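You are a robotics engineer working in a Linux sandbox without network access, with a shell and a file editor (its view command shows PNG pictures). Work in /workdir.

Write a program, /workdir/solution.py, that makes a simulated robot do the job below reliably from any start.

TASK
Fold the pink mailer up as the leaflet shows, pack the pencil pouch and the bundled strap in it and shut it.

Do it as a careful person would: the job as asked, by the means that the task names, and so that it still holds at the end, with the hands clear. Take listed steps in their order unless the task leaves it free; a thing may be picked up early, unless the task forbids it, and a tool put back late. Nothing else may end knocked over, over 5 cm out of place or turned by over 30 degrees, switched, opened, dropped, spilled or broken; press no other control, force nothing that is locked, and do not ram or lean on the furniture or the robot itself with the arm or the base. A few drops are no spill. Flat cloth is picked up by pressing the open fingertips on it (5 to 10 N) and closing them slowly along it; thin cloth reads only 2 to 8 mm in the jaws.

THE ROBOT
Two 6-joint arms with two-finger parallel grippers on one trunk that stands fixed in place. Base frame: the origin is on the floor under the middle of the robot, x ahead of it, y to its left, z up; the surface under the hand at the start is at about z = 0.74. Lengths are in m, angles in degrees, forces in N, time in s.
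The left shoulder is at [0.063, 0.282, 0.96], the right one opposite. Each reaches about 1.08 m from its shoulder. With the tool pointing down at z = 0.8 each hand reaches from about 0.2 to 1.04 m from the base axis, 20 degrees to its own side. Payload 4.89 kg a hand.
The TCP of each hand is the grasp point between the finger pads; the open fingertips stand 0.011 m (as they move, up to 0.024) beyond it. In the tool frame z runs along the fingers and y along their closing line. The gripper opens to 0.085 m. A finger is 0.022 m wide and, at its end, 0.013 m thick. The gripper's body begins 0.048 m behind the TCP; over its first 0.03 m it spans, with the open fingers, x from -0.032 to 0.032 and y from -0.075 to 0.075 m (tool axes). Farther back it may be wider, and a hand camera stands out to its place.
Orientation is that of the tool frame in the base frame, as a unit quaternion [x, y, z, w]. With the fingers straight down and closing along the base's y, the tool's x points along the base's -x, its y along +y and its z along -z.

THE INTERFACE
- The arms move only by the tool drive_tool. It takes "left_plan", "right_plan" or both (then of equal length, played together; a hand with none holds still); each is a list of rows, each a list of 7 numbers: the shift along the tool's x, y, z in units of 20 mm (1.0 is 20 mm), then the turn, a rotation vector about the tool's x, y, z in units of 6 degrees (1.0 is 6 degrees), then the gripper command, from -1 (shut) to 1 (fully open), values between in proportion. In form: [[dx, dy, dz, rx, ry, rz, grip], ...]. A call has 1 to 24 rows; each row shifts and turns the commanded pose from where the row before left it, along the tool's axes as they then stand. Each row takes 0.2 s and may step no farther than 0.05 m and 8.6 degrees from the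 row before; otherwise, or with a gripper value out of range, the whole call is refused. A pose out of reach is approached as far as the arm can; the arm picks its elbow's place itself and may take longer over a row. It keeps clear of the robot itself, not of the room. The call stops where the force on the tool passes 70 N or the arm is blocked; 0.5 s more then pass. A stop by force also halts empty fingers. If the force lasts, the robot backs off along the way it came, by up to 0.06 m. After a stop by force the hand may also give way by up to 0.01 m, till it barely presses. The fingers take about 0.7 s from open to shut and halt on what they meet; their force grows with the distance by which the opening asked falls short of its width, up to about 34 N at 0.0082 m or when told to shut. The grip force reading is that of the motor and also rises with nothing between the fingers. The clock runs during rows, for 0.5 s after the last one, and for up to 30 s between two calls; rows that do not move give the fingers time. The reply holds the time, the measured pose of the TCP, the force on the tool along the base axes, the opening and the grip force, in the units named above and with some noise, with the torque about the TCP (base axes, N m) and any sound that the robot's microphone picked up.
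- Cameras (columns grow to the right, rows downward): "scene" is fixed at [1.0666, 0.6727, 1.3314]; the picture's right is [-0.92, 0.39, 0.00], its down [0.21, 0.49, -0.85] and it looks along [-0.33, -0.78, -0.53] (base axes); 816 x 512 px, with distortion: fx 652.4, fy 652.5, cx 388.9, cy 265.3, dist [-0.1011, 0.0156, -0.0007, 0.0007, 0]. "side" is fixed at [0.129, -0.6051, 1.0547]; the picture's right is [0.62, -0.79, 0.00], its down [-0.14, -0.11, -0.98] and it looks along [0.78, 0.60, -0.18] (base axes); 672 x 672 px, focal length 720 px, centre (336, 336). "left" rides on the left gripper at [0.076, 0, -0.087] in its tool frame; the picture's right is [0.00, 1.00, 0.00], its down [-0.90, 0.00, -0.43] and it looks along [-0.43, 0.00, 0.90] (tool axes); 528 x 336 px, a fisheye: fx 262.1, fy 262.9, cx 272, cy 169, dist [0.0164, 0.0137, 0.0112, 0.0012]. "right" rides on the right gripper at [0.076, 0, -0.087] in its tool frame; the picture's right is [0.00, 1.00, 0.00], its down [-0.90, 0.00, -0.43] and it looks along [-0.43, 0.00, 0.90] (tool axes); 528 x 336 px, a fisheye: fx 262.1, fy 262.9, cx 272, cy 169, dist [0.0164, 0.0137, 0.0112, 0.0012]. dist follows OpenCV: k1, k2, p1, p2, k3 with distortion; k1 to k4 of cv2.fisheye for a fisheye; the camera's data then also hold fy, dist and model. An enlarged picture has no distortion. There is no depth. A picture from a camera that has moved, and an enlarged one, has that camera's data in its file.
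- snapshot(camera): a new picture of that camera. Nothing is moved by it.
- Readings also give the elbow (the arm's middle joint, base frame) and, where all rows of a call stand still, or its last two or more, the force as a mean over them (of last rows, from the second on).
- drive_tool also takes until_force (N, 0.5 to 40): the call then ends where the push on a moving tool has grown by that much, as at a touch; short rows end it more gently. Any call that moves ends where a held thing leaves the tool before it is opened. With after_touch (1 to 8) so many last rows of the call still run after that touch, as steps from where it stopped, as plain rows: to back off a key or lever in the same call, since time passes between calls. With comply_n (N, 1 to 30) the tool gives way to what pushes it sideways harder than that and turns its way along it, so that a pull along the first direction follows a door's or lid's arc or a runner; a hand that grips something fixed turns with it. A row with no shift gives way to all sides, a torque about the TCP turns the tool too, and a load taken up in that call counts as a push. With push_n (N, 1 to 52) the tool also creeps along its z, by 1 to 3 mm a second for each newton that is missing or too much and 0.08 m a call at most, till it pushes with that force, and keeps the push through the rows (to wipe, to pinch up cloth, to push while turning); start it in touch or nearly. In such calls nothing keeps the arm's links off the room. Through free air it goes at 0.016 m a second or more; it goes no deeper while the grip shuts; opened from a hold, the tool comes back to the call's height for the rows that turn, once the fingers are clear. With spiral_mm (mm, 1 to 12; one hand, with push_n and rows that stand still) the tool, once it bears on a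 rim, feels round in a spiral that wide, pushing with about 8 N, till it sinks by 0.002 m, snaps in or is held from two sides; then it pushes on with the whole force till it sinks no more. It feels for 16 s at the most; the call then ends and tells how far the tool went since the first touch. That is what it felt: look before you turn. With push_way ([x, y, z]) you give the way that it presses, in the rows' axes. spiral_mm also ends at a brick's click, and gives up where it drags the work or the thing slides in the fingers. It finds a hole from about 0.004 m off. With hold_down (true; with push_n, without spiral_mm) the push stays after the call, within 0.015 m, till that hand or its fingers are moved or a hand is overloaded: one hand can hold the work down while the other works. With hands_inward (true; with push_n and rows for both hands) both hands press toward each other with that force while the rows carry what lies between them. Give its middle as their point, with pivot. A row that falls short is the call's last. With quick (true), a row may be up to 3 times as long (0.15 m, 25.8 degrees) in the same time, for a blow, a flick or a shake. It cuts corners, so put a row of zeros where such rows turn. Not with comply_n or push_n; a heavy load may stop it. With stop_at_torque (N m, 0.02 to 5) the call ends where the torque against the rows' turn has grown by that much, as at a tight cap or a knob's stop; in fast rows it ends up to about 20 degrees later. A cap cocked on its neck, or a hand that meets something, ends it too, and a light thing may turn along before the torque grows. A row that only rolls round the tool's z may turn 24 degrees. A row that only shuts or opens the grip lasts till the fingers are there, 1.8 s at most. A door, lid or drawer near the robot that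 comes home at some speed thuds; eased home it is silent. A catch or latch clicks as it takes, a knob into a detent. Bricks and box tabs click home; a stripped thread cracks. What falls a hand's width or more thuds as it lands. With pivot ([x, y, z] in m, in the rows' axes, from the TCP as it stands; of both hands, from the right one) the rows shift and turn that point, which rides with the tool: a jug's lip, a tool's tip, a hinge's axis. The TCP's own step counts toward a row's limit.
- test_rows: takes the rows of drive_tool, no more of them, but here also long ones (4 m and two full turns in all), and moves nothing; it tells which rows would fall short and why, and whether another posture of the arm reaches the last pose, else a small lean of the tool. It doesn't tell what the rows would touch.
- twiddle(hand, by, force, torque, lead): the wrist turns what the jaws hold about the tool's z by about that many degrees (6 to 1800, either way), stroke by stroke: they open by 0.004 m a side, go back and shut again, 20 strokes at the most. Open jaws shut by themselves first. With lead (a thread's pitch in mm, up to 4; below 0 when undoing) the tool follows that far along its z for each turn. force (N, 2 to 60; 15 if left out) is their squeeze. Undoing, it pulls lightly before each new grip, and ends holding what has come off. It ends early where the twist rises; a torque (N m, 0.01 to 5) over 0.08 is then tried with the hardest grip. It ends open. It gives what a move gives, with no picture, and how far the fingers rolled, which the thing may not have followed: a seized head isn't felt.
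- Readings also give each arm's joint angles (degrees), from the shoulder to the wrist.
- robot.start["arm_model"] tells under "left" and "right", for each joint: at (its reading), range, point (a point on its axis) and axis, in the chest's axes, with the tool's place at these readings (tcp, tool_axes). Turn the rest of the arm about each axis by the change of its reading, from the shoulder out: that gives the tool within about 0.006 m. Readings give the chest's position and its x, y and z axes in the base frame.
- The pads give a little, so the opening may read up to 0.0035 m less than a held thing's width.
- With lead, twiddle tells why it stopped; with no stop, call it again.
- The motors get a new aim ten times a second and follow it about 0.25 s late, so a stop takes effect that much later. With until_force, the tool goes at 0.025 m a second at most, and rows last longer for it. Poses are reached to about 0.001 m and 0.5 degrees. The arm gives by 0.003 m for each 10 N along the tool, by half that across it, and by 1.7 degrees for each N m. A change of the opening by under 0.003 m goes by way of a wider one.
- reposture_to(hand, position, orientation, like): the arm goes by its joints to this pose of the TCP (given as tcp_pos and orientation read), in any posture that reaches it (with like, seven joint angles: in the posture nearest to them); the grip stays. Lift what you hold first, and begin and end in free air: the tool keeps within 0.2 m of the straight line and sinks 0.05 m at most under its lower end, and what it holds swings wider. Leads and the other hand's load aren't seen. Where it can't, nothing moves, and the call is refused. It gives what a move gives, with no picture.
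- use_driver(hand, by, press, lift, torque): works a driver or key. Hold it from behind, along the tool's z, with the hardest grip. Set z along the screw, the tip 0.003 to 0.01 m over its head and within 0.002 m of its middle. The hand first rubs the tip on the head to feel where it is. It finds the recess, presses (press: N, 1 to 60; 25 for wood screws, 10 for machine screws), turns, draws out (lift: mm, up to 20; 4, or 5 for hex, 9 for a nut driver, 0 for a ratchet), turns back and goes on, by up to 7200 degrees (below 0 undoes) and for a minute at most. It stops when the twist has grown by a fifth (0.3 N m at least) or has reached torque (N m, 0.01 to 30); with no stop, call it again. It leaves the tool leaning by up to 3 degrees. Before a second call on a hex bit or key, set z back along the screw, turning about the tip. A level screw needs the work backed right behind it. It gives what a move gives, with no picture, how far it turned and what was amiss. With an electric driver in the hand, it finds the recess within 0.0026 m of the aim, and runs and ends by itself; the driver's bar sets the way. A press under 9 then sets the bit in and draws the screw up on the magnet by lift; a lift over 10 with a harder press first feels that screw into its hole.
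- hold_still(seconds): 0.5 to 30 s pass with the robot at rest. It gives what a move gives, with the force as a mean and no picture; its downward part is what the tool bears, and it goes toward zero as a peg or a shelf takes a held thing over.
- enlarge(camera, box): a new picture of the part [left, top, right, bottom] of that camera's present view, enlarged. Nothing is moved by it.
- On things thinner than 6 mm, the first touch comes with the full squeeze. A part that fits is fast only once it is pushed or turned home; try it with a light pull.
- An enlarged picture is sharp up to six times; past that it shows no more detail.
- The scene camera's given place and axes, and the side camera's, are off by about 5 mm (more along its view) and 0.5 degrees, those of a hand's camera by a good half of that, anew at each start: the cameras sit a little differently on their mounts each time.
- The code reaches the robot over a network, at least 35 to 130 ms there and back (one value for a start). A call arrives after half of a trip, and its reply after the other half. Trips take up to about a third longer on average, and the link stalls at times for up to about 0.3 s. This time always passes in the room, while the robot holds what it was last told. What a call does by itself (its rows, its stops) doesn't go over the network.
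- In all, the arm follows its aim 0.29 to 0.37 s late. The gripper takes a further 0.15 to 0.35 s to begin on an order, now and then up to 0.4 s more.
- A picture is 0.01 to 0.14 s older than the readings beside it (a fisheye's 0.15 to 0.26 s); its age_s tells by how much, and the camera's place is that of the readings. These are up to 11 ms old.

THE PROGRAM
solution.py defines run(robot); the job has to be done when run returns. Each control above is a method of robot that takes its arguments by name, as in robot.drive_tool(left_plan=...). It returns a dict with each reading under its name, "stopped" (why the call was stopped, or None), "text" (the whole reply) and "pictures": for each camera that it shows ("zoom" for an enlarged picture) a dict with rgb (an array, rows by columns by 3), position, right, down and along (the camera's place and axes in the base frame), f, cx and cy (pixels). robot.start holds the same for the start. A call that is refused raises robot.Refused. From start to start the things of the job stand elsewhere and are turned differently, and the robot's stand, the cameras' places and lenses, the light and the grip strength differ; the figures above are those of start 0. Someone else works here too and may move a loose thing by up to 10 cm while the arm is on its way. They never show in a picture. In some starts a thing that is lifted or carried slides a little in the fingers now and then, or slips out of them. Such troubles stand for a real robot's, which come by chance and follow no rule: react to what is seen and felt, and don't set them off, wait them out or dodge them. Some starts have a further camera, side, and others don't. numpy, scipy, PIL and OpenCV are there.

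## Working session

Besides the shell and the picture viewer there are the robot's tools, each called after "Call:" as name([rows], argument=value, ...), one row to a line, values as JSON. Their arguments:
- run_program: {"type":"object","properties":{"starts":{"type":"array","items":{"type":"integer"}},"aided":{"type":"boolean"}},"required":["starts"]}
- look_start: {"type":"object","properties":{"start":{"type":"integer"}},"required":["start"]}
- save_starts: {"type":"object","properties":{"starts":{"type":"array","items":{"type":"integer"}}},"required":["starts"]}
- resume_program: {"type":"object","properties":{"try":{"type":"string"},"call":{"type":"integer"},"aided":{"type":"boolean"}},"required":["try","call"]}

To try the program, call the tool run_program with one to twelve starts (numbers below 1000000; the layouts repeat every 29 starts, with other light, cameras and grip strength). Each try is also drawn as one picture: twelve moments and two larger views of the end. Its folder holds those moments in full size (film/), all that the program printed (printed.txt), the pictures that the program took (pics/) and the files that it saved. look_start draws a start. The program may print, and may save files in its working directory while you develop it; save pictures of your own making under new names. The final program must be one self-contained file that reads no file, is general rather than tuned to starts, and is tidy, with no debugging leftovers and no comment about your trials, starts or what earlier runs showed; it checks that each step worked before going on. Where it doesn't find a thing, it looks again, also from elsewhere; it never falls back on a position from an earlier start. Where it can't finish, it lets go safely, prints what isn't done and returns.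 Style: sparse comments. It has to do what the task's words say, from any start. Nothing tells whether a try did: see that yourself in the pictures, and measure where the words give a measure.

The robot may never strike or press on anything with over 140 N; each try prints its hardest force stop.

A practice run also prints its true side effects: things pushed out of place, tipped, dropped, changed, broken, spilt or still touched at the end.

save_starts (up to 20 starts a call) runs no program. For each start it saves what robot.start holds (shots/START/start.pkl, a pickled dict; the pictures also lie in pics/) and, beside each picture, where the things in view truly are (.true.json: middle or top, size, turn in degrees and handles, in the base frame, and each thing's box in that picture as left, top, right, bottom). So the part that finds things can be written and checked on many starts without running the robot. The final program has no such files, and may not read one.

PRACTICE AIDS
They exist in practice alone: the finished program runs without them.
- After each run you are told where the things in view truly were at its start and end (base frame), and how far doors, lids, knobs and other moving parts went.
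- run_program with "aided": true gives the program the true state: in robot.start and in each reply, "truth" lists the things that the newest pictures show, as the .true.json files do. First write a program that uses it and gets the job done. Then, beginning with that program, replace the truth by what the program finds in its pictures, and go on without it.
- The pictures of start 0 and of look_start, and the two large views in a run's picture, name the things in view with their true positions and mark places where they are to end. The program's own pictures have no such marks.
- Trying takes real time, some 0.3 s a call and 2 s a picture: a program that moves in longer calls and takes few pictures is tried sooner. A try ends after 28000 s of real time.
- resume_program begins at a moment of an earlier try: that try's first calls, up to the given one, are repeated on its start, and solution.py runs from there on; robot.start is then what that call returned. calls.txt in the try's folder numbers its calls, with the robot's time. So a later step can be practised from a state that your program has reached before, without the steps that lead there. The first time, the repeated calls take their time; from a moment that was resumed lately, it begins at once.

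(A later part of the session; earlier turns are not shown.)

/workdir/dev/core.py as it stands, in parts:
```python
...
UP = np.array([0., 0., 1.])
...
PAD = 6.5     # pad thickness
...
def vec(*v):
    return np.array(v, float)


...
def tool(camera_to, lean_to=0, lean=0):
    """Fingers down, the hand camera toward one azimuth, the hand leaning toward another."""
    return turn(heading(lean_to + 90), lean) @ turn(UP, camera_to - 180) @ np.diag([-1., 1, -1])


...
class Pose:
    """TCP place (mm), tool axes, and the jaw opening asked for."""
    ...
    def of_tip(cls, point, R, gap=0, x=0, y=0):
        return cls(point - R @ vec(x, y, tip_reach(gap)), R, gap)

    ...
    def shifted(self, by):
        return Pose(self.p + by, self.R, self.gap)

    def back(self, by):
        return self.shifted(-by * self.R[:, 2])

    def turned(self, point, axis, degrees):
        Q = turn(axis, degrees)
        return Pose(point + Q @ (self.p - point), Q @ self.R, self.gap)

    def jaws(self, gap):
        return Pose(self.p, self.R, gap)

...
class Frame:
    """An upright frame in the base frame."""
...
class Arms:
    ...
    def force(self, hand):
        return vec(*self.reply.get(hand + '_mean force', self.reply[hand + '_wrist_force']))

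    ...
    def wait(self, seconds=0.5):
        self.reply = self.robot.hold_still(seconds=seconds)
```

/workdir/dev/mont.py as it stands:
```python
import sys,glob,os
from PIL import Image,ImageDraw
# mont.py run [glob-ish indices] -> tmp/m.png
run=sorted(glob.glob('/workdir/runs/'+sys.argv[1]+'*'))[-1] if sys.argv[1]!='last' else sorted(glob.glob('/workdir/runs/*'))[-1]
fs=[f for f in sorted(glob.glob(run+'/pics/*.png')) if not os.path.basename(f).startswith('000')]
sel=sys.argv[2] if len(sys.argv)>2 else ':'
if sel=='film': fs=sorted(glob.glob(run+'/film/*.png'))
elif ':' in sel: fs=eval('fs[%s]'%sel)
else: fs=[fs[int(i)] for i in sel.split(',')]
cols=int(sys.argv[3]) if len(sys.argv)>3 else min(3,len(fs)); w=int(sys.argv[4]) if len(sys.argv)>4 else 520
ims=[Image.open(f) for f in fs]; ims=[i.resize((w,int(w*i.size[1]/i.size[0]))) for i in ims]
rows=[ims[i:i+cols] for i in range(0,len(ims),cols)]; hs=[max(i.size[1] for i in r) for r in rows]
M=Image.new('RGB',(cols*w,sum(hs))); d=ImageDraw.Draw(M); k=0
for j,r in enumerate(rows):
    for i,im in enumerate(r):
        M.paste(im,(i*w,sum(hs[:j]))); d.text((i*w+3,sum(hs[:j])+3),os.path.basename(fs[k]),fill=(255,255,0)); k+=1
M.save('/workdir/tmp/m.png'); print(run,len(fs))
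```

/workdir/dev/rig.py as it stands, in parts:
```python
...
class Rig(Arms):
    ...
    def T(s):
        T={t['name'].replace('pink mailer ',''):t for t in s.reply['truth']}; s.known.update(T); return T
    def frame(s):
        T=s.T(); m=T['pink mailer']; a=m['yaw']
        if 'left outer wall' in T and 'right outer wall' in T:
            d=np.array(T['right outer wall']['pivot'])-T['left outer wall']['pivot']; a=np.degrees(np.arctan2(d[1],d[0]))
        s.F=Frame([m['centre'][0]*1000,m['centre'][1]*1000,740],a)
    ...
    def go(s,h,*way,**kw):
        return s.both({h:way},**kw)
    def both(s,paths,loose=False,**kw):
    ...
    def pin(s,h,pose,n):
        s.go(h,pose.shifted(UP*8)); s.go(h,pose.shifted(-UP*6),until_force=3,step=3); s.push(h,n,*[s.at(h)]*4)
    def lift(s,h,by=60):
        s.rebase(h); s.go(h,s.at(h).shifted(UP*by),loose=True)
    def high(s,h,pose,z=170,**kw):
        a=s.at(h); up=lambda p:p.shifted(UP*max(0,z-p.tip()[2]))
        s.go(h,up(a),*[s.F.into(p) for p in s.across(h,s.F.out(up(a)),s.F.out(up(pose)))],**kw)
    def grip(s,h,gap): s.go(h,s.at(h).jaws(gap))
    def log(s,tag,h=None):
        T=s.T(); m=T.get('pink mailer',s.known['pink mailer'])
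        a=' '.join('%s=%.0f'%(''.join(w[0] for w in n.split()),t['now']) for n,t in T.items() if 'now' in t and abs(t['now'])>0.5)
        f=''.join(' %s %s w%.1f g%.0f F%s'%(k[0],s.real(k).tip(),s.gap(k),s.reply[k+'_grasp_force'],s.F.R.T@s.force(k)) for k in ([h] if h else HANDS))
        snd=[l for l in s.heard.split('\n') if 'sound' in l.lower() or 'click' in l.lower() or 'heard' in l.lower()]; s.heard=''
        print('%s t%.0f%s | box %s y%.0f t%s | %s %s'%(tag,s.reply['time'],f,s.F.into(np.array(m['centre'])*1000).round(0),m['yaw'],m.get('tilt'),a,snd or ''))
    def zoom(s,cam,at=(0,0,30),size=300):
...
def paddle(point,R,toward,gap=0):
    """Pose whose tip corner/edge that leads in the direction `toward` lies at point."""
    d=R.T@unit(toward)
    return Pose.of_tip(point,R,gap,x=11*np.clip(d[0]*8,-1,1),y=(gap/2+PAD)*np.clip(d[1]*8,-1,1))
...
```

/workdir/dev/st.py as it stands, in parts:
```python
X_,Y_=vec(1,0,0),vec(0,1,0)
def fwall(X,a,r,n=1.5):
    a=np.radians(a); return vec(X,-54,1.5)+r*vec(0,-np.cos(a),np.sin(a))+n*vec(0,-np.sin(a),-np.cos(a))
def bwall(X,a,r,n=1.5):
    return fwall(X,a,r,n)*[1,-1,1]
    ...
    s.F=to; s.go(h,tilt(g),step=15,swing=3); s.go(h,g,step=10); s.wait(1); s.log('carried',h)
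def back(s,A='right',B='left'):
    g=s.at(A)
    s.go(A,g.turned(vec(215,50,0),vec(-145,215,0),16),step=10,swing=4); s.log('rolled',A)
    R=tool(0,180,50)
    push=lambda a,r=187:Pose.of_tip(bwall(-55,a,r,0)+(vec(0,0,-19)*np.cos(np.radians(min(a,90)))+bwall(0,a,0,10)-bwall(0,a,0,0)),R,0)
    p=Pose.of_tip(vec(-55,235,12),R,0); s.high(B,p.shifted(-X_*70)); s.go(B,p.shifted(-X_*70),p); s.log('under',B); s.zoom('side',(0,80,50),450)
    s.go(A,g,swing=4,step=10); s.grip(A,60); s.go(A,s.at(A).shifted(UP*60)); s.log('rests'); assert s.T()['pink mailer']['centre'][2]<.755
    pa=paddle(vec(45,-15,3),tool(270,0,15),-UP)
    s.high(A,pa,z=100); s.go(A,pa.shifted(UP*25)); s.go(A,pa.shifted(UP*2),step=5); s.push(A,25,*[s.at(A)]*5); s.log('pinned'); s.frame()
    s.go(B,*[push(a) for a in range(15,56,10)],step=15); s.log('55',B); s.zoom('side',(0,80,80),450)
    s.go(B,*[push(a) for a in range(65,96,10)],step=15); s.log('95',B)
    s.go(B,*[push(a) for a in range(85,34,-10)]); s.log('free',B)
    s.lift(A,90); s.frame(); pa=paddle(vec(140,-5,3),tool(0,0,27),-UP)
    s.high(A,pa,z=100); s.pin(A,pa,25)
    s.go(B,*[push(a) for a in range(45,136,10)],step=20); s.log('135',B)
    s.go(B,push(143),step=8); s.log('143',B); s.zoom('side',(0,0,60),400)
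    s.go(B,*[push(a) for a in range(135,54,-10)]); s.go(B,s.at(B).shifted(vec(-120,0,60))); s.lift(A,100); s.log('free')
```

View /workdir/tmp/m.png

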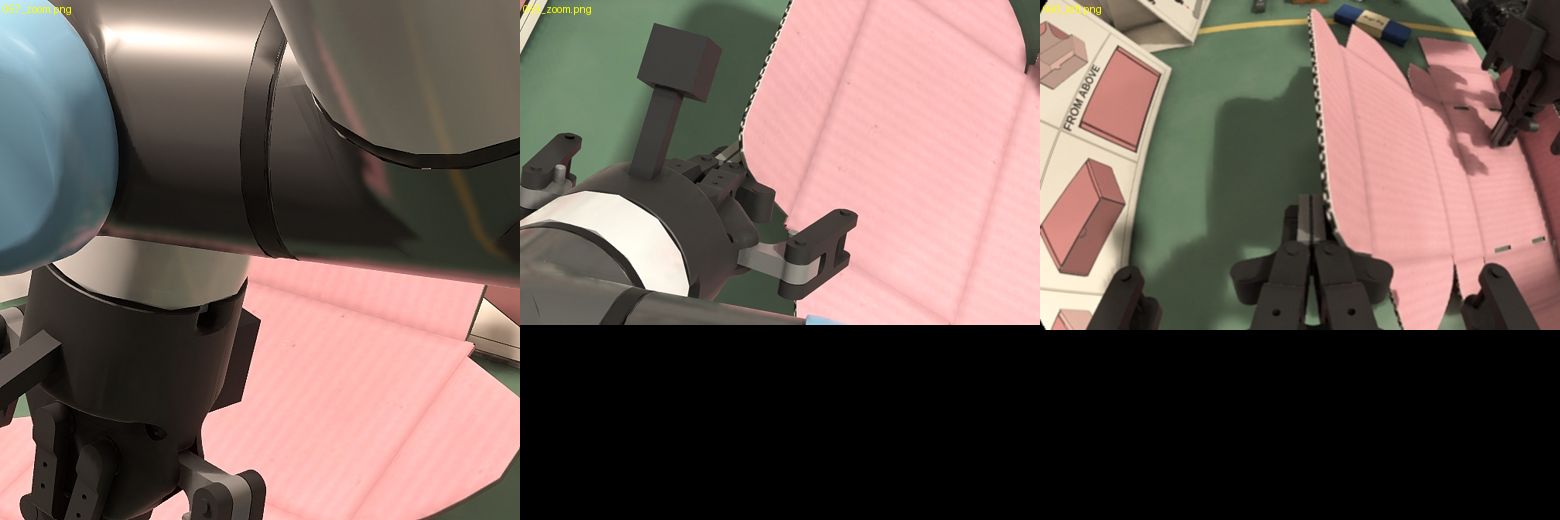

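```bash
cd /workdir; python3 - <<'E'
s=open('dev/st.py').read()
s=s[:s.index('def back(')]
s+='''def back(s,A='right',B='left'):
    g=s.at(A)
    s.go(A,g.turned(vec(215,50,0),vec(-145,215,0),16),step=10,swing=4); s.log('rolled',A)
    R=tool(0,180,52)
    push=lambda a,r=187:Pose.of_tip(bwall(-63,a,r,0)+(vec(0,0,-14)*np.cos(np.radians(min(a,90)))+bwall(0,a,0,10)-bwall(0,a,0,0)),R,0)
    p=Pose.of_tip(vec(-60,238,12),R,0); s.high(B,p.shifted(-X_*70)); s.go(B,p.shifted(-X_*70),p); s.log('under',B)
    s.go(A,g,swing=4,step=10); s.grip(A,60); s.go(A,s.at(A).shifted(UP*60)); s.log('rests'); assert s.T()['pink mailer']['centre'][2]<.755
    pa=paddle(vec(45,-20,3),tool(270,0,20),-UP)
    s.high(A,pa,z=100); s.go(A,pa.shifted(UP*25)); s.go(A,pa.shifted(UP*2),step=5); s.push(A,25,*[s.at(A)]*5); s.log('pinned'); s.frame()
    s.go(B,*[push(a) for a in range(15,86,10)],step=25); s.log('85',B)
    s.go(B,*[push(a) for a in (75,65,55,45,40)]); s.log('free',B)
    s.lift(A,90); s.frame(); pa=paddle(vec(140,-5,3),tool(0,0,27),-UP)
    s.high(A,pa,z=100); s.pin(A,pa,25)
    s.go(B,*[push(a) for a in range(45,136,10)],step=25); s.log('135',B)
    s.go(B,push(146),step=8); s.log('146',B)
    s.go(B,*[push(a) for a in range(135,74,-10)]); s.go(B,s.at(B).shifted(vec(-120,0,0))); s.lift(A,100); s.log('free')
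SIDE={'right':1,'left':-1}; OTHER={'right':'left','left':'right'}
def hold(s,A):
    k=SIDE[A]; s.frame(); out=90-90*k
    g=Pose.of_tip(vec(30*k,-54,32),tool(out+180,out,30),0)
    s.high(A,g.jaws(60).shifted(-Y_*8),z=130); s.frame(); s.go(A,g.jaws(60).shifted(-Y_*8).back(50),g.jaws(60).shifted(-Y_*8)); s.go(A,g,step=3); s.go(A,g); s.frame(); s.log('hold',A)
def release(s,A):
    s.go(A,s.at(A).jaws(60).shifted(-Y_*5)); s.go(A,s.at(A).back(60),s.at(A).back(60).shifted(vec(SIDE[A]*80,0,80)))
def ears(s,B):
    k=SIDE[B]; out=90-90*k; R=tool(out+180,out,50)
    for j in (1,-1):
        def at(e,r=31):
            u=vec(k*np.cos(np.radians(e)),-j*np.sin(np.radians(e)),0); n=vec(k*np.sin(np.radians(e)),j*np.cos(np.radians(e)),0)
            c=vec(k*87.5,j*54+(6 if j>0 else 0),24)+r*u+1.5*n
            return Pose.of_tip(c,R,0,x=11,y=PAD*np.clip((R.T@-n)[1]*4,-1,1))
        p=at(0).shifted(Y_*j*18)
        s.high(B,p.back(70),z=120); s.go(B,p.back(70),p); s.log('by',B)
        s.go(B,*[at(e) for e in range(0,91,15)],step=10); s.log('90',B); s.zoom('side',(k*60,0,60),350)
        s.go(B,*[at(e) for e in (105,120,135,145)],step=10); s.log('145',B); s.zoom('scene',(k*60,0,60),350)
        s.go(B,at(120),at(95),at(95).shifted(X_*k*45),at(95).shifted(X_*k*45).back(50)); s.log('free',B)
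'''
open('dev/st.py','w').write(s)
E
cat > dev/x3.py <<'E'

def run(robot):
    s=Rig(robot); s.F=Frame([670,60,740],-90); back(s)
    hold(s,'left'); ears(s,'right')
E
cat dev/core.py dev/rig.py dev/st.py dev/x3.py > solution.py
```

```text
(no output)
```

Call:
resume_program(try="025_start3", call=25, aided=true)

```text
start 3: the program ran to its end; ended at 144 s after 44 calls; force stops 0; side effects: order box front is still touched; picture: runs/027_start3/film.png
truly, at the start (base frame, m): pink mailer middle [0.749, 0.101, 0.741], turned -94.0 degrees; pencil pouch middle [0.968, 0.3, 0.749], turned -123.0 degrees; pink mailer inside top [0.753, 0.101, 0.743], turned -94.0 degrees; bundled strap middle [0.779, -0.179, 0.748], turned -32.0 degrees; pink mailer left front ear middle [0.674, 0.217, 0.741], turned to -0.0 degrees (shut 90.0, open 0.0); pivot pin middle [0.715, -0.27, 0.763], turned -90.0 degrees; pink mailer right inner wall middle [0.737, -0.084, 0.741], turned to 0.0 degrees (shut 90.0, open 0.0); pink mailer right front ear middle [0.66, -0.005, 0.741], turned to -0.0 degrees (shut 90.0, open 0.0); pink mailer right wall top middle [0.739, -0.052, 0.741], turned to 0.0 degrees (shut 90.0, open 0.0); pink mailer left inner wall middle [0.76, 0.286, 0.741], turned to 0.0 degrees (shut 90.0, open 0.0); ball grip middle [0.715, -0.355, 0.758], turned -90.0 degrees; pink mailer left wall top middle [0.758, 0.254, 0.741], turned to 0.0 degrees (shut 90.0, open 0.0); return spring middle [0.785, -0.27, 0.755], turned -90.0 degrees; pink mailer left outer wall middle [0.756, 0.221, 0.741], turned to -0.0 degrees (shut 90.0, open 0.0); pink mailer right outer wall middle [0.741, -0.019, 0.741], turned to -0.0 degrees (shut 90.0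, open 0.0); pink mailer front wall middle [0.666, 0.106, 0.741], turned to 0.0 degrees (shut 90.0, open 0.0)
truly, at the end (base frame, m): pink mailer middle [0.664, 0.056, 0.741], turned -91.0 degrees; pencil pouch middle [0.968, 0.3, 0.749], turned -123.0 degrees; pink mailer inside top [0.668, 0.056, 0.743], turned -91.0 degrees; bundled strap middle [0.779, -0.179, 0.748], turned -32.0 degrees; pink mailer front wall middle [0.61, 0.057, 0.771], turned to 90.0 degrees (shut 90.0, open 0.0); pink mailer right inner wall middle [0.661, -0.13, 0.742], turned to 0.0 degrees (shut 90.0, open 0.0); pink mailer left front ear middle [0.612, 0.168, 0.77], turned to -0.7 degrees (shut 90.0, open 0.0); pink mailer right wall top middle [0.662, -0.098, 0.742], turned to 1.1 degrees (shut 90.0, open 0.0); pink mailer right outer wall middle [0.663, -0.065, 0.741], turned to 0.0 degrees (shut 90.0, open 0.0); pink mailer left outer wall middle [0.666, 0.176, 0.742], turned to 0.1 degrees (shut 90.0, open 0.0); pink mailer right front ear middle [0.632, -0.036, 0.77], turned to 79.6 degrees (shut 90.0, open 0.0); pink mailer right back ear middle [0.708, -0.039, 0.777], turned to 74.9 degrees (shut 90.0, open 0.0); pink mailer back wall middle [0.731, 0.055, 0.769], turned to 65.9 degrees (shut 90.0, open 0.0); pink mailer left wall top middle [0.667, 0.209, 0.742], turned to -0.1 degrees (shut 90.0, open 0.0); pink mailer left back ear middle [0.732, 0.166, 0.767], turned to -1.0 degrees (shut 90.0, open 0.0); pivot pin middle [0.715, -0.27, 0.763], turned -90.0 degrees
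truly, parts that move: pink mailer left front ear turns from 90 (shut) to 0 (open) degrees: -0 at the start, -6.4 to -0 on the way, -0.7 at the end; pink mailer right inner wall turns from 90 (shut) to 0 (open) degrees: 0 at the start, 0 to 0 on the way, 0 at the end; pink mailer right front ear turns from 90 (shut) to 0 (open) degrees: -0 at the start, -6.4 to 153.4 on the way, 79.6 at the end; pink mailer right wall top turns from 90 (shut) to 0 (open) degrees: 0 at the start, 0 to 1.5 on the way, 1.1 at the end; pink mailer left inner wall turns from 90 (shut) to 0 (open) degrees: 0 at the start, -0.1 to 0 on the way, -0.1 at the end; pink mailer left wall top turns from 90 (shut) to 0 (open) degrees: 0 at the start, -0.1 to 0 on the way, -0.1 at the end; pink mailer left outer wall turns from 90 (shut) to 0 (open) degrees: -0 at the start, -0 to 0.8 on the way, 0.1 at the end; pink mailer right outer wall turns from 90 (shut) to 0 (open) degrees: -0 at the start, -0.1 to 2.3 on the way, 0 at the end
.2 237.8  12.4] w0.1 g20 F[-0.2  1.1  0.3] | box [ 7.  2. 56.] y-91 t16 | fw=89 rfe=-1 tf=1 l=1 row=1 lfe=-1 bw=2 
rests t73 l [-61.1 238.   12.1] w0.1 g19 F[-0.7  0.8  0. ] r [ 34.2 -57.3  96. ] w60.5 g0 F[-0.5  0.  -0.2] | box [ 3. -4.  6.] y-90 t5 | llw=1 tf=1 fw=70 l=1 rfe=-1 row=1 lfe=-1 bw=2 
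pinned t81 l [-61.4 237.8  12.7] w0.1 g19 F[-0.8  0.6 -0.7] r [ 40.4 -19.2   3.4] w0.0 g18 F[ 0.9 -2.6 16.8] | box [ 4. -3.  1.] y-91 t0 | fw=70 llw=1 row=1 rfe=-1 tf=1 bw=7 l=5 lfe=-1 
85 t85 l [-61.   79.3 185.5] w0.1 g20 F[-1.   0.7 -0.4] | box [0. 0. 1.] y-91 t0 | fw=70 row=1 tf=1 rfe=-1 bw=81 llw=1 l=9 rlw=1 lfe=-1 
free t88 l [-62.7 203.9 103.2] w0.1 g20 F[0.2 0.9 0.6] | box [0. 0. 1.] y-91 t0 | fw=70 row=1 llw=1 rfe=-1 tf=1 bw=41 l=2 lfe=-1 
135 t102 l [-63.4 -71.8 140.8] w0.1 g20 F[-0.8  0.3  0.2] | box [ 1. -3.  5.] y-91 t2 | rwt=2 row=2 rbe=-3 rlw=-5 rfe=-1 llw=1 tf=2 l=9 lfe=-1 bw=131 fw=70 
146 t104 l [-63.7 -95.  114.6] w0.1 g19 F[-2.2  0.2 -0.1] | box [ 1. -3.  5.] y-91 t2 | rwt=2 row=2 rbe=-5 rlw=-5 rfe=-1 llw=1 tf=2 lfe=-1 l=14 fw=70 bw=138 
free t110 l [-181.1  113.8  174.8] w0.1 g19 F[-0.   0.4 -0.4] r [130.   -3.5  98.1] w0.0 g18 F[0.4 0.6 0.8] | box [ 1. -3.  2.] y-91 t0 | rlw=-5 rfe=-1 rbe=-1 rwt=1 llw=1 l=1 fw=70 bw=70 tf=2 lbe=-1 
hold t118 l [-29.3 -54.3  32.3] w2.7 g20 F[-1.  -2.1  6. ] | box [0. 0. 1.] y-91 t0 | fw=90 lfe=-1 rlw=-5 rfe=-1 rbe=-1 rwt=1 bw=67 lbe=-1 
by t126 r [124.5  85.6  14.3] w0.0 g19 F[ 0.3 -0.4  0.4] | box [1. 0. 1.] y-91 t0 | rbe=-1 fw=90 lfe=-1 rlw=-5 rwt=1 bw=67 lbe=-1 rfe=-1 
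90 t129 r [96.7 29.4 16.5] w0.0 g18 F[1.3 1.7 0.1] | box [1. 0. 1.] y-91 t0 | rbe=91 fw=90 rwt=1 lfe=-1 rfe=-1 rlw=-5 bw=81 lbe=-1 
145 t131 r [71.2 34.1 15.8] w0.0 g19 F[-0.5 -0.   0.5] | box [1. 0. 1.] y-91 t0 | rbe=144 fw=90 lfe=-1 rwt=1 rfe=-1 bw=66 rlw=-5 l=1 
free t134 r [174.5  26.5  47.8] w0.0 g18 F[ 0.4 -0.3  0.1] | box [1. 0. 1.] y-91 t0 | fw=90 lfe=-1 rwt=1 rbe=75 rfe=-1 rlw=-5 bw=66 lbe=-1 
by t137 r [126.  -78.5  16. ] w0.0 g18 F[ 0.6 -1.3 -0.1] | box [1. 0. 1.] y-91 t0 | rfe=-1 fw=90 lfe=-1 rwt=1 bw=66 rbe=75 lbe=-1 
90 t140 r [ 95.5 -22.6  16.2] w0.0 g18 F[ 1.7 -0.5 -0.4] | box [-0.  1.  2.] y-90 t0 | rfe=92 fw=90 rwt=1 rbe=75 lfe=-1 bw=66 lbe=-1 rlw=-5 
145 t142 r [ 69.1 -28.6  16. ] w0.0 g19 F[ 0.2  0.9 -0.4] | box [-0.  1.  1.] y-91 t0 | rfe=153 fw=90 lfe=-1 rbe=75 rwt=1 bw=66 lbe=-1 rlw=-5 
free t144 r [177.3 -21.6  45.9] w0.0 g18 F[-0.1 -0.2  0.1] | box [0. 0. 1.] y-91 t0 | fw=90 lfe=-1 rwt=1 rfe=80 rbe=75 bw=66 lbe=-1
```

```bash
cd /workdir; cat >> dev/st.py <<'E'
def side(s,B):
    k=SIDE[B]; A=OTHER[B]; out=90-90*k; g=s.at(A); M=vec(k,1,1)
    s.go(A,g.turned(vec(-k*215,0,0),Y_,-k*6),step=5); s.log('rolled',A)
    R=lambda L:tool(270,out,L)
    tip=lambda X,Z,L,gap=0:Pose.of_tip(vec(k*X,0,Z),R(L),gap,y=(gap/2)*np.sign((R(L).T@(-k*X_))[1]))
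    arc=lambda a,r=106:tip(90.7+r*np.cos(np.radians(a))+8*np.sin(np.radians(a)),1.5+r*np.sin(np.radians(a)),35)
    p=arc(4); s.high(B,p.shifted(X_*k*50),z=90); s.go(B,p.shifted(X_*k*50),p); s.log('under',B); s.zoom('side',(k*150,0,40),300)
    s.both({A:[g],B:[arc(12)]},step=6); s.log('down')
    s.go(B,*[arc(a) for a in range(20,61,10)],step=12); s.log('60',B)
    s.go(B,*[arc(a) for a in range(70,91,10)],step=12); s.log('90',B); s.zoom('side',(k*90,0,60),250)
    for f,L in ((20,30),(40,22),(60,12),(80,0),(100,-10)):
        t=np.radians(min(f,90)); a=np.radians(f)
        s.go(B,tip(90.7-6.9*np.sin(t)-40*np.sin(a)+8*np.cos(min(a,np.pi/2))+1.5*np.cos(a),60.6+6.9*np.cos(t)+40*np.cos(a)+1.5*np.sin(a),L),step=8); s.log('f%d'%f,B)
    s.zoom('side',(k*70,0,60),200)
E
cat > dev/x3.py <<'E'

def run(robot):
    s=Rig(robot); side(s,'right')
E
cat dev/core.py dev/rig.py dev/st.py dev/x3.py > solution.py; tail -2 runs/027_start3/calls.txt
```

```text
68 142.2 s enlarge
69 144.3 s drive_tool
```

Call:
resume_program(try="027_start3", call=69, aided=true)

```text
start 3: the program ran to its end; ended at 166 s after 15 calls; force stops 0; side effects: order box front is still touched; order box right inner is still touched; picture: runs/028_start3/film.png
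truly, at the start (base frame, m): pink mailer middle [0.749, 0.101, 0.741], turned -94.0 degrees; pencil pouch middle [0.968, 0.3, 0.749], turned -123.0 degrees; pink mailer inside top [0.753, 0.101, 0.743], turned -94.0 degrees; bundled strap middle [0.779, -0.179, 0.748], turned -32.0 degrees; pink mailer left front ear middle [0.674, 0.217, 0.741], turned to -0.0 degrees (shut 90.0, open 0.0); pivot pin middle [0.715, -0.27, 0.763], turned -90.0 degrees; pink mailer right inner wall middle [0.737, -0.084, 0.741], turned to 0.0 degrees (shut 90.0, open 0.0); pink mailer right front ear middle [0.66, -0.005, 0.741], turned to -0.0 degrees (shut 90.0, open 0.0); pink mailer right wall top middle [0.739, -0.052, 0.741], turned to 0.0 degrees (shut 90.0, open 0.0); pink mailer left inner wall middle [0.76, 0.286, 0.741], turned to 0.0 degrees (shut 90.0, open 0.0); ball grip middle [0.715, -0.355, 0.758], turned -90.0 degrees; pink mailer left wall top middle [0.758, 0.254, 0.741], turned to 0.0 degrees (shut 90.0, open 0.0); return spring middle [0.785, -0.27, 0.755], turned -90.0 degrees; pink mailer left outer wall middle [0.756, 0.221, 0.741], turned to -0.0 degrees (shut 90.0, open 0.0); pink mailer right outer wall middle [0.741, -0.019, 0.741], turned to -0.0 degrees (shut 90.0, open 0.0); pink mailer front wall middle [0.666, 0.106, 0.741], turned to 0.0 degrees (shut 90.0, open 0.0)
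truly, at the end (base frame, m): pink mailer middle [0.664, 0.054, 0.741], turned -92.0 degrees; pencil pouch middle [0.968, 0.3, 0.749], turned -123.0 degrees; pink mailer inside top [0.668, 0.054, 0.743], turned -92.0 degrees; bundled strap middle [0.779, -0.179, 0.748], turned -32.0 degrees; pink mailer right inner wall middle [0.662, -0.002, 0.799], turned to 35.9 degrees (shut 90.0, open 0.0); pink mailer front wall middle [0.61, 0.056, 0.771], turned to 89.7 degrees (shut 90.0, open 0.0); pink mailer right wall top middle [0.661, -0.033, 0.802], turned to 63.5 degrees (shut 90.0, open 0.0); pink mailer left front ear middle [0.612, 0.167, 0.77], turned to -0.7 degrees (shut 90.0, open 0.0); pink mailer right outer wall middle [0.661, -0.037, 0.771], turned to 90.4 degrees (shut 90.0, open 0.0); pink mailer right back ear middle [0.706, -0.031, 0.777], turned to 99.2 degrees (shut 90.0, open 0.0); pink mailer right front ear middle [0.631, -0.032, 0.77], turned to 90.0 degrees (shut 90.0, open 0.0); pink mailer back wall middle [0.73, 0.052, 0.768], turned to 64.7 degrees (shut 90.0, open 0.0); pink mailer left outer wall middle [0.667, 0.174, 0.742], turned to 0.9 degrees (shut 90.0, open 0.0); pink mailer lid middle [0.765, 0.051, 0.843], turned to 0.7 degrees (shut 90.0, open 0.0); pink mailer right lid wing middle [0.764, -0.05, 0.842], turned to -5.3 degrees (shut 90.0, open 0.0); pink mailer left wall top middle [0.668, 0.207, 0.743], turned to 1.2 degrees (shut 90.0, open 0.0)
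truly, parts that move: pink mailer left front ear turns from 90 (shut) to 0 (open) degrees: -0 at the start, -0.8 to -0 on the way, -0.7 at the end; pink mailer right inner wall turns from 90 (shut) to 0 (open) degrees: 0 at the start, 0 to 35.9 on the way, 35.9 at the end; pink mailer right front ear turns from 90 (shut) to 0 (open) degrees: -0 at the start, -0.8 to 153 on the way, 90 at the end; pink mailer right wall top turns from 90 (shut) to 0 (open) degrees: 0 at the start, 0 to 63.5 on the way, 63.5 at the end; pink mailer left inner wall turns from 90 (shut) to 0 (open) degrees: 0 at the start, 0 to 1.2 on the way, 1.2 at the end; pink mailer left wall top turns from 90 (shut) to 0 (open) degrees: 0 at the start, 0 to 1.6 on the way, 1.2 at the end; pink mailer left outer wall turns from 90 (shut) to 0 (open) degrees: -0 at the start, -0 to 2.4 on the way, 0.9 at the end; pink mailer right outer wall turns from 90 (shut) to 0 (open) degrees: -0 at the start, -0.6 to 90.4 on the way, 90.4 at the end
rolled t146 l [-34.5 -53.7  49.5] w2.8 g19 F[ 0.3  0.  -0.8] | box [ 0.  0. 17.] y-91 t7 | fw=86 rwt=1 lfe=-1 row=-1 rfe=79 low=2 rbe=76 lwt=2 bw=66 lbe=-1 
under t151 r [197.5  -0.3   8.8] w0.0 g18 F[ 3.3 -0.2  0.4] | box [-2. -0. 16.] y-91 t7 | riw=4 fw=86 rwt=4 lfe=-1 row=3 low=2 rfe=79 lwt=1 bw=65 rbe=76 lbe=-1 
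down t153 l [-31.2 -54.4  33.1] w3.3 g19 F[ 0.2 -0.3  6.1] r [196.6  -1.1  23.5] w0.0 g18 F[ 0.2 -0.2 -1.7] | box [1. 0. 2.] y-91 t0 | riw=8 fw=90 rwt=9 lfe=-1 row=18 low=1 rfe=80 rbe=76 bw=65 lwt=1 lbe=-1 
60 t156 r [150.6   1.5  92.9] w0.0 g18 F[ 0.7 -0.6  0.1] | box [1. 0. 2.] y-91 t0 | riw=7 fw=90 rwt=8 lfe=-1 row=57 low=1 rbe=76 rfe=87 rlw=-5 bw=65 lwt=1 lbe=-1 
90 t158 r [100.3  -1.2 108.3] w0.0 g18 F[ 0.8  0.5 -0.6] | box [1. 0. 2.] y-92 t0 | riw=6 fw=90 rwt=7 lfe=-1 row=84 rbe=87 rfe=89 rlw=-5 low=1 bw=65 lwt=1 lbe=-1 
f20 t160 r [ 82.5   0.3 104.8] w0.0 g18 F[ 1.  -0.4 -0.5] | box [1. 0. 2.] y-92 t0 | riw=10 fw=90 rwt=11 lfe=-1 row=90 rbe=91 rfe=90 rlw=-5 low=1 bw=65 lwt=1 l=1 
f40 t161 r [68.   0.2 97.8] w0.0 g18 F[1.6 0.2 1.1] | box [1. 0. 1.] y-92 t0 | riw=14 fw=90 rwt=27 lfe=-1 row=90 rbe=92 rfe=90 rlw=-5 low=1 l=1 bw=65 lwt=1 
f60 t163 r [55.7 -1.2 85.2] w0.0 g19 F[ 1.6 -0.1  1.2] | box [1. 0. 1.] y-92 t0 | riw=13 fw=90 rwt=48 lfe=-1 row=90 rbe=95 rfe=90 low=1 rlw=-5 l=1 bw=65 lwt=1 
f80 t164 r [45.5  1.2 70. ] w0.0 g18 F[0.2 0.5 2.1] | box [1. 0. 1.] y-92 t0 | riw=20 fw=90 rwt=63 lfe=-1 row=90 rbe=99 rfe=90 bw=65 low=1 l=1 rlw=-5 lwt=1 
f100 t166 r [44.   0.2 58.2] w0.0 g14 F[ 2.3 -0.4  4.3] | box [1. 0. 1.] y-92 t0 | riw=36 fw=90 rwt=64 lfe=-1 row=90 rbe=99 rfe=90 bw=65 low=1 l=1 rlw=-5 lwt=1
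```

```bash
cd /workdir; python3 dev/mont.py last 1: 3 500
```

```text
/workdir/runs/028_start3 3
```

View /workdir/tmp/m.png

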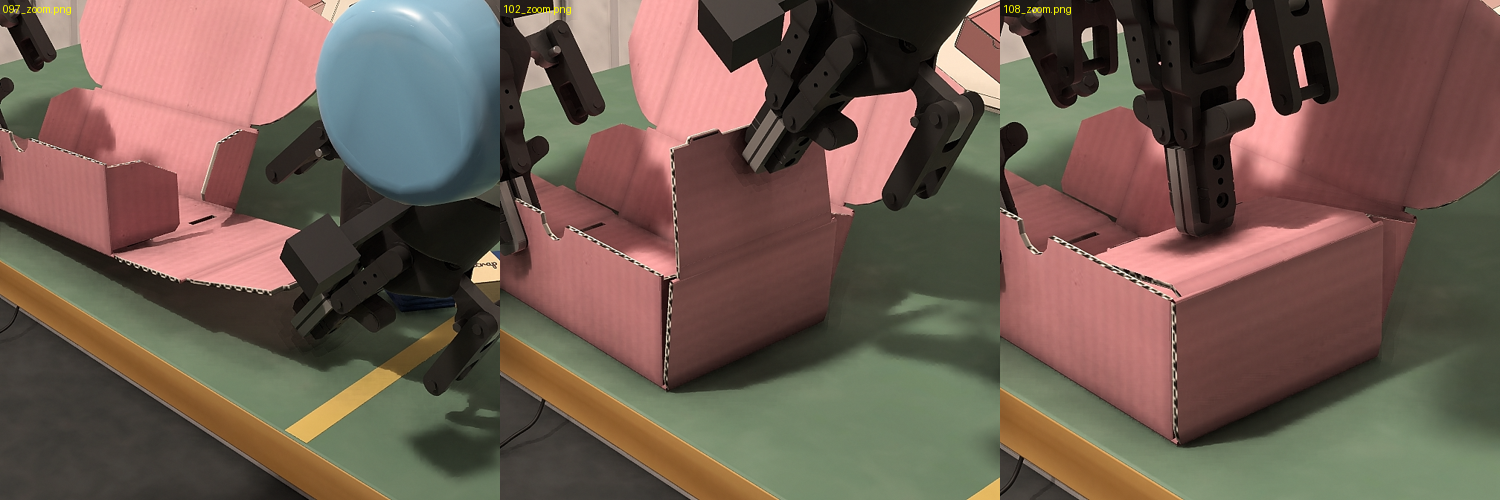

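```bash
cd /workdir; cat >> dev/st.py <<'E'
def roll(s,B):
    k=SIDE[B]; out=90-90*k; R=lambda L:tool(270,out,L)
    tip=lambda X,Z,L,gap=0:Pose.of_tip(vec(k*X,0,Z),R(L),gap,y=(gap/2)*np.sign((R(L).T@(-k*X_))[1]))
    s.go(B,*[tip(45,60,-12,w) for w in (0,8,16,24,32,40,48,56,62)]); s.log('open',B); s.zoom('side',(k*70,0,60),200)
    for f,L in ((110,-6),(125,0),(140,0),(155,0),(170,0)):
        X,Z=83.8-41*np.sin(np.radians(f))+1.5*np.cos(np.radians(f)),60.6+41*np.cos(np.radians(f))
        s.go(B,tip(X,Z,L,94-X+(6 if f<120 else 0)),step=4); s.log('f%d'%f,B)
    s.zoom('side',(k*70,0,60),200)
    s.go(B,Pose.of_tip(vec(k*87.3,0,18),R(0),0),step=3); s.wait(.5); s.log('shut',B)
    s.grip(B,50); s.log('open',B); s.go(B,s.at(B).shifted(UP*80)); s.log('up',B); s.zoom('side',(k*70,0,40),200); s.zoom('scene',(k*40,0,40),200)
E
cat > dev/x3.py <<'E'

def run(robot):
    s=Rig(robot); roll(s,'right')
E
cat dev/core.py dev/rig.py dev/st.py dev/x3.py > solution.py; tail -1 runs/028_start3/calls.txt
```

```text
84 165.9 s enlarge
```

Call:
resume_program(try="028_start3", call=84, aided=true)

```text
start 3: the program ran to its end; ended at 185 s after 16 calls; force stops 0; side effects: order box front is still touched; picture: runs/029_start3/film.png
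truly, at the start (base frame, m): pink mailer middle [0.749, 0.101, 0.741], turned -94.0 degrees; pencil pouch middle [0.968, 0.3, 0.749], turned -123.0 degrees; pink mailer inside top [0.753, 0.101, 0.743], turned -94.0 degrees; bundled strap middle [0.779, -0.179, 0.748], turned -32.0 degrees; pink mailer left front ear middle [0.674, 0.217, 0.741], turned to -0.0 degrees (shut 90.0, open 0.0); pivot pin middle [0.715, -0.27, 0.763], turned -90.0 degrees; pink mailer right inner wall middle [0.737, -0.084, 0.741], turned to 0.0 degrees (shut 90.0, open 0.0); pink mailer right front ear middle [0.66, -0.005, 0.741], turned to -0.0 degrees (shut 90.0, open 0.0); pink mailer right wall top middle [0.739, -0.052, 0.741], turned to 0.0 degrees (shut 90.0, open 0.0); pink mailer left inner wall middle [0.76, 0.286, 0.741], turned to 0.0 degrees (shut 90.0, open 0.0); ball grip middle [0.715, -0.355, 0.758], turned -90.0 degrees; pink mailer left wall top middle [0.758, 0.254, 0.741], turned to 0.0 degrees (shut 90.0, open 0.0); return spring middle [0.785, -0.27, 0.755], turned -90.0 degrees; pink mailer left outer wall middle [0.756, 0.221, 0.741], turned to -0.0 degrees (shut 90.0, open 0.0); pink mailer right outer wall middle [0.741, -0.019, 0.741], turned to -0.0 degrees (shut 90.0, open 0.0); pink mailer front wall middle [0.666, 0.106, 0.741], turned to 0.0 degrees (shut 90.0, open 0.0)
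truly, at the end (base frame, m): pink mailer middle [0.664, 0.053, 0.741], turned -92.0 degrees; pencil pouch middle [0.968, 0.3, 0.749], turned -123.0 degrees; pink mailer inside top [0.668, 0.053, 0.743], turned -92.0 degrees; bundled strap middle [0.779, -0.179, 0.748], turned -32.0 degrees; pink mailer front wall middle [0.61, 0.055, 0.771], turned to 89.7 degrees (shut 90.0, open 0.0); pink mailer right inner wall middle [0.661, -0.051, 0.808], turned to 64.1 degrees (shut 90.0, open 0.0); pink mailer left front ear middle [0.613, 0.166, 0.77], turned to -0.7 degrees (shut 90.0, open 0.0); pink mailer right wall top middle [0.66, -0.075, 0.791], turned to 35.3 degrees (shut 90.0, open 0.0); pink mailer right back ear middle [0.707, -0.041, 0.777], turned to 76.0 degrees (shut 90.0, open 0.0); pink mailer right front ear middle [0.631, -0.035, 0.77], turned to 86.1 degrees (shut 90.0, open 0.0); pink mailer right outer wall middle [0.661, -0.056, 0.764], turned to 50.4 degrees (shut 90.0, open 0.0); pink mailer right lid wing middle [0.765, -0.051, 0.842], turned to -5.3 degrees (shut 90.0, open 0.0); pink mailer left outer wall middle [0.668, 0.174, 0.742], turned to 0.7 degrees (shut 90.0, open 0.0); pink mailer lid middle [0.765, 0.05, 0.842], turned to 0.5 degrees (shut 90.0, open 0.0); pink mailer back wall middle [0.731, 0.051, 0.768], turned to 64.6 degrees (shut 90.0, open 0.0); pink mailer left wall top middle [0.669, 0.207, 0.742], turned to 1.2 degrees (shut 90.0, open 0.0)
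truly, parts that move: pink mailer left front ear turns from 90 (shut) to 0 (open) degrees: -0 at the start, -0.7 to -0 on the way, -0.7 at the end; pink mailer right inner wall turns from 90 (shut) to 0 (open) degrees: 0 at the start, 0 to 110.5 on the way, 64.1 at the end; pink mailer right front ear turns from 90 (shut) to 0 (open) degrees: -0 at the start, -0 to 90 on the way, 86.1 at the end; pink mailer right wall top turns from 90 (shut) to 0 (open) degrees: 0 at the start, 0 to 64.8 on the way, 35.3 at the end; pink mailer left inner wall turns from 90 (shut) to 0 (open) degrees: 0 at the start, 0 to 1.2 on the way, 1.2 at the end; pink mailer left wall top turns from 90 (shut) to 0 (open) degrees: 0 at the start, 0 to 1.6 on the way, 1.2 at the end; pink mailer left outer wall turns from 90 (shut) to 0 (open) degrees: -0 at the start, -0 to 2.4 on the way, 0.7 at the end; pink mailer right outer wall turns from 90 (shut) to 0 (open) degrees: -0 at the start, -0.6 to 90.4 on the way, 50.4 at the end
open t169 r [75.1 -1.7 65.5] w62.4 g1 F[-1.6  0.8  2.2] | box [0. 0. 1.] y-91 t0 | riw=39 rwt=65 fw=90 row=85 rfe=89 rbe=87 lfe=-1 low=1 rlw=-5 bw=64 l=1 lwt=1 
f110 t171 r [71.9 -1.8 48.4] w55.1 g0 F[0.4 0.9 2. ] | box [0. 0. 1.] y-91 t0 | riw=58 rwt=58 row=87 fw=90 rfe=89 rbe=90 lfe=-1 bw=64 low=1 rlw=-5 l=1 lwt=1 
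f125 t173 r [72.2 -0.1 37. ] w45.2 g1 F[-0.4 -1.   1.5] | box [0. 0. 1.] y-91 t0 | riw=76 rwt=53 row=87 rfe=89 fw=90 rbe=88 lfe=-1 bw=64 low=1 rlw=-5 lwt=1 l=1 
f140 t174 r [76.4  0.2 30.8] w34.1 g13 F[ 1.1 -2.4  6.1] | box [0. 0. 1.] y-91 t0 | riw=98 rwt=45 row=89 rfe=89 rbe=89 fw=90 lfe=-1 bw=64 low=1 rlw=-5 lwt=1 l=1 
  ! off right 4.0 [-1.7  5.1  7.8] 
f155 t176 r [77.4  1.  27.1] w33.0 g12 F[-5.1 -1.8  7.8] | box [1. 0. 1.] y-92 t0 | riw=107 rwt=38 row=89 rfe=89 rbe=89 fw=90 lfe=-1 bw=64 low=1 rlw=-5 lwt=1 
  ! off right 7.3 [-0.5 13.  10.3] 
f170 t178 r [79.9  0.5 26.8] w32.2 g20 F[-13.   -0.8  10.3] | box [3. 0. 1.] y-92 t0 | riw=110 rwt=37 row=89 rfe=89 rbe=89 fw=90 lfe=-1 bw=64 low=1 rlw=-5 lwt=1 
  ! off right 10.8 [-1.6 18.3 15.2] 
shut t180 r [80.2  0.5 26.9] w32.2 g20 F[-17.4  -2.   15.1] | box [3. 0. 1.] y-92 t0 | riw=110 rwt=36 row=89 rfe=89 rbe=89 fw=89 lfe=-1 bw=65 low=1 rlw=-5 lwt=1 
  ! off right 11.9 [0.1 0.7 0.7] 
open t183 r [78.6 -0.  29.7] w50.4 g0 F[-0.7  0.1  0.7] | box [2. 0. 2.] y-92 t0 | riw=95 rwt=42 row=88 rfe=89 rbe=88 fw=90 lfe=-1 bw=65 low=1 rlw=-5 lwt=1 
  ! off right 10.8 [-0.4  0.3  0.3] 
up t185 r [ 84.6   1.6 100.4] w50.4 g0 F[-0.3 -0.4  0.3] | box [1. 0. 2.] y-92 t0 | fw=90 riw=64 lfe=-1 rwt=35 rbe=76 rfe=86 row=50 rlw=-5 low=1 bw=65 lwt=1
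```

```bash
cd /workdir; python3 dev/mont.py last 1,2,3,5 4 400
```

```text
/workdir/runs/029_start3 4
```

View /workdir/tmp/m.png

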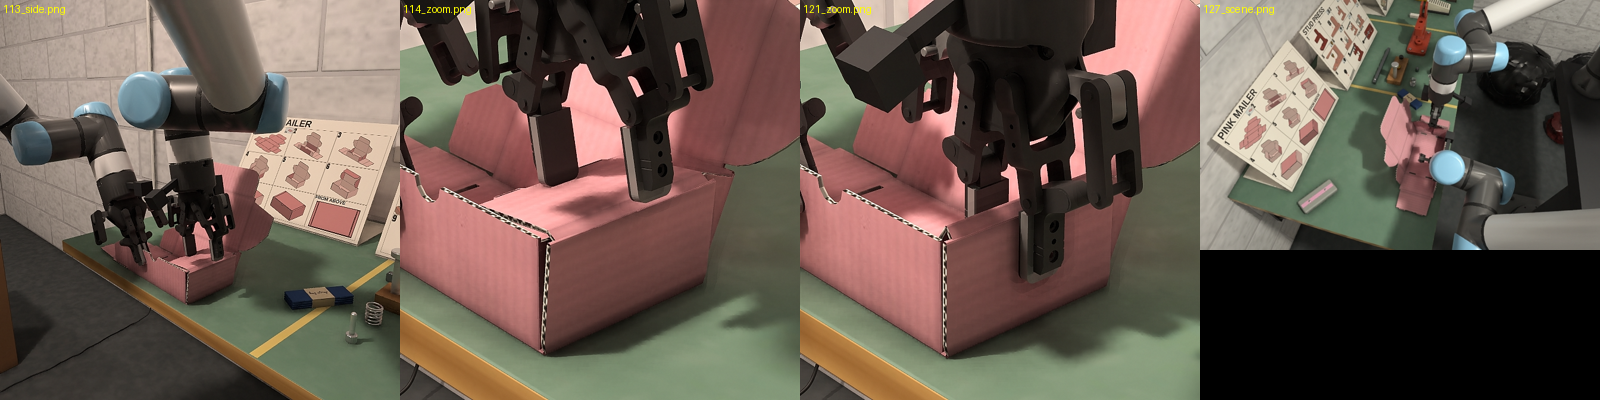

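```bash
cd /workdir
cat > dev/x3.py <<'E'

def run(robot):
    s=Rig(robot); B='right'; X=35; R=tool(0)
    near=lambda p,w:Pose.of_tip(p,R,w,y=w/2)
    s.go(B,*[near(fwall(X,125,45),w) for w in (30,30,20,10,0,0)],loose=True); s.log('closed',B)
    for a in (140,146,152,158,164):
        s.go(B,Pose.of_tip(fwall(X,a,48),R,0,y=-PAD),step=3,loose=True); s.log('a%d'%a,B)
        if np.linalg.norm(s.force(B))>30: break
    s.zoom('side',(60,-30,20),200); s.wait(3); s.log('held',B)
    s.go(B,*[Pose.of_tip(fwall(X,a,48),R,0,y=-PAD) for a in (140,120,100,80,60)],loose=True); s.log('free',B)
    for t in (2,5,10,20,30): s.wait(t); s.log('wait',B)
E
cat dev/core.py dev/rig.py dev/st.py dev/x3.py > solution.py
```

```text
(no output)
```

Call:
resume_program(try="025_start3", call=15, aided=true)

```text
start 3: the program ran to its end; ended at 120 s after 15 calls; force stops 0; side effects: order box is still touched; order box front is still touched; picture: runs/030_start3/film.png
truly, at the start (base frame, m): pink mailer middle [0.749, 0.101, 0.741], turned -94.0 degrees; pencil pouch middle [0.968, 0.3, 0.749], turned -123.0 degrees; pink mailer inside top [0.753, 0.101, 0.743], turned -94.0 degrees; bundled strap middle [0.779, -0.179, 0.748], turned -32.0 degrees; pink mailer left front ear middle [0.674, 0.217, 0.741], turned to -0.0 degrees (shut 90.0, open 0.0); pivot pin middle [0.715, -0.27, 0.763], turned -90.0 degrees; pink mailer right inner wall middle [0.737, -0.084, 0.741], turned to 0.0 degrees (shut 90.0, open 0.0); pink mailer right front ear middle [0.66, -0.005, 0.741], turned to -0.0 degrees (shut 90.0, open 0.0); pink mailer right wall top middle [0.739, -0.052, 0.741], turned to 0.0 degrees (shut 90.0, open 0.0); pink mailer left inner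 wall middle [0.76, 0.286, 0.741], turned to 0.0 degrees (shut 90.0, open 0.0); ball grip middle [0.715, -0.355, 0.758], turned -90.0 degrees; pink mailer left wall top middle [0.758, 0.254, 0.741], turned to 0.0 degrees (shut 90.0, open 0.0); return spring middle [0.785, -0.27, 0.755], turned -90.0 degrees; pink mailer left outer wall middle [0.756, 0.221, 0.741], turned to -0.0 degrees (shut 90.0, open 0.0); pink mailer right outer wall middle [0.741, -0.019, 0.741], turned to -0.0 degrees (shut 90.0, open 0.0); pink mailer front wall middle [0.666, 0.106, 0.741], turned to 0.0 degrees (shut 90.0, open 0.0)
truly, at the end (base frame, m): pink mailer middle [0.752, 0.101, 0.741], turned -93.0 degrees; pencil pouch middle [0.968, 0.3, 0.749], turned -123.0 degrees; pink mailer inside top [0.756, 0.101, 0.743], turned -93.0 degrees; bundled strap middle [0.779, -0.179, 0.748], turned -32.0 degrees; pink mailer back wall middle [0.835, 0.097, 0.742], turned to 0.2 degrees (shut 90.0, open 0.0); pink mailer front wall middle [0.682, 0.105, 0.766], turned to 57.4 degrees (shut 90.0, open 0.0); pink mailer right front ear middle [0.674, -0.006, 0.764], turned to -7.5 degrees (shut 90.0, open 0.0); pink mailer left back ear middle [0.84, 0.208, 0.742], turned to 0.0 degrees (shut 90.0, open 0.0); pink mailer left outer wall middle [0.758, 0.222, 0.742], turned to 0.1 degrees (shut 90.0, open 0.0); pink mailer lid middle [0.917, 0.092, 0.742], turned to -0.1 degrees (shut 90.0, open 0.0); pink mailer right back ear middle [0.828, -0.014, 0.742], turned to 0.0 degrees (shut 90.0, open 0.0); pink mailer right outer wall middle [0.745, -0.019, 0.742], turned to 0.0 degrees (shut 90.0, open 0.0); pink mailer left wall top middle [0.76, 0.254, 0.742], turned to -0.0 degrees (shut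 90.0, open 0.0); pink mailer left front ear middle [0.686, 0.216, 0.764], turned to -7.5 degrees (shut 90.0, open 0.0); pink mailer left lid wing middle [0.923, 0.193, 0.742], turned to -0.0 degrees (shut 90.0, open 0.0); pink mailer right wall top middle [0.743, -0.052, 0.742], turned to -0.0 degrees (shut 90.0, open 0.0)
truly, parts that move: pink mailer left front ear turns from 90 (shut) to 0 (open) degrees: -0 at the start, -22 to -0 on the way, -7.5 at the end; pink mailer right inner wall turns from 90 (shut) to 0 (open) degrees: 0 at the start, 0 to 0 on the way, 0 at the end; pink mailer right front ear turns from 90 (shut) to 0 (open) degrees: -0 at the start, -22 to -0 on the way, -7.5 at the end; pink mailer right wall top turns from 90 (shut) to 0 (open) degrees: 0 at the start, 0 to 0 on the way, -0 at the end; pink mailer left inner wall turns from 90 (shut) to 0 (open) degrees: 0 at the start, 0 to 0 on the way, 0 at the end; pink mailer left wall top turns from 90 (shut) to 0 (open) degrees: 0 at the start, 0 to 0 on the way, -0 at the end; pink mailer left outer wall turns from 90 (shut) to 0 (open) degrees: -0 at the start, -0 to 0.1 on the way, 0.1 at the end; pink mailer right outer wall turns from 90 (shut) to 0 (open) degrees: -0 at the start, -0 to -0 on the way, 0 at the end
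closed t37 r [ 35.3 -28.9  43.6] w7.3 g23 F[ 2.5 -1.   7.8] | box [0. 0. 1.] y-93 t0 | fw=118 rfe=-1 lfe=-1 
a140 t38 r [ 35.3 -23.5  40.6] w8.1 g24 F[ 1.8 -0.8 12.5] | box [0. 0. 1.] y-93 t0 | fw=124 rfe=-1 lfe=-1 
a146 t40 r [ 35.4 -19.7  38.1] w8.6 g24 F[ 0.6  2.1 14.2] | box [0. 0. 1.] y-93 t0 | fw=130 rfe=-1 lfe=-1 
a152 t41 r [ 35.1 -15.8  35.1] w9.1 g24 F[ 1.9  3.  17. ] | box [0. 0. 1.] y-93 t0 | fw=136 rfe=-2 lfe=-2 
a158 t42 r [ 35.1 -13.4  32.7] w9.4 g24 F[ 1.6  3.1 19.8] | box [0. 0. 1.] y-93 t0 | fw=139 rfe=-9 lfe=-9 
a164 t44 r [ 35.3 -11.   30.2] w10.0 g24 F[ 1.1  4.3 22.6] | box [0. 0. 1.] y-93 t0 | fw=143 rfe=-18 lfe=-18 
held t48 r [ 35.3 -10.6  29.5] w10.0 g23 F[ 0.5  4.8 21.8] | box [0. 0. 1.] y-93 t0 | fw=144 rfe=-22 lfe=-22 
free t50 r [ 35.1 -83.5  44.8] w5.9 g22 F[-0.5  2.1  5.4] | box [0. 0. 1.] y-93 t0 | fw=58 rfe=-8 lfe=-8 
wait t52 r [ 35.1 -83.5  44.8] w5.9 g22 F[-0.2  1.4  5. ] | box [0. 0. 1.] y-93 t0 | fw=58 rfe=-8 lfe=-8 
wait t58 r [ 35.1 -83.5  44.7] w5.9 g22 F[-0.2  1.1  5.1] | box [0. 0. 1.] y-93 t0 | fw=58 rfe=-8 lfe=-8 
wait t68 r [ 35.1 -83.6  44.7] w5.9 g22 F[-0.3  0.9  5. ] | box [0. 0. 1.] y-93 t0 | fw=57 rfe=-8 lfe=-8 
wait t89 r [ 35.1 -83.7  44.7] w5.9 g22 F[-0.2  0.7  5.1] | box [0. 0. 1.] y-93 t0 | fw=57 rfe=-8 lfe=-8 
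wait t120 r [ 35.1 -83.8  44.7] w5.9 g22 F[-0.3  0.5  5.1] | box [0. 0. 1.] y-93 t0 | fw=57 rfe=-8 lfe=-8
```

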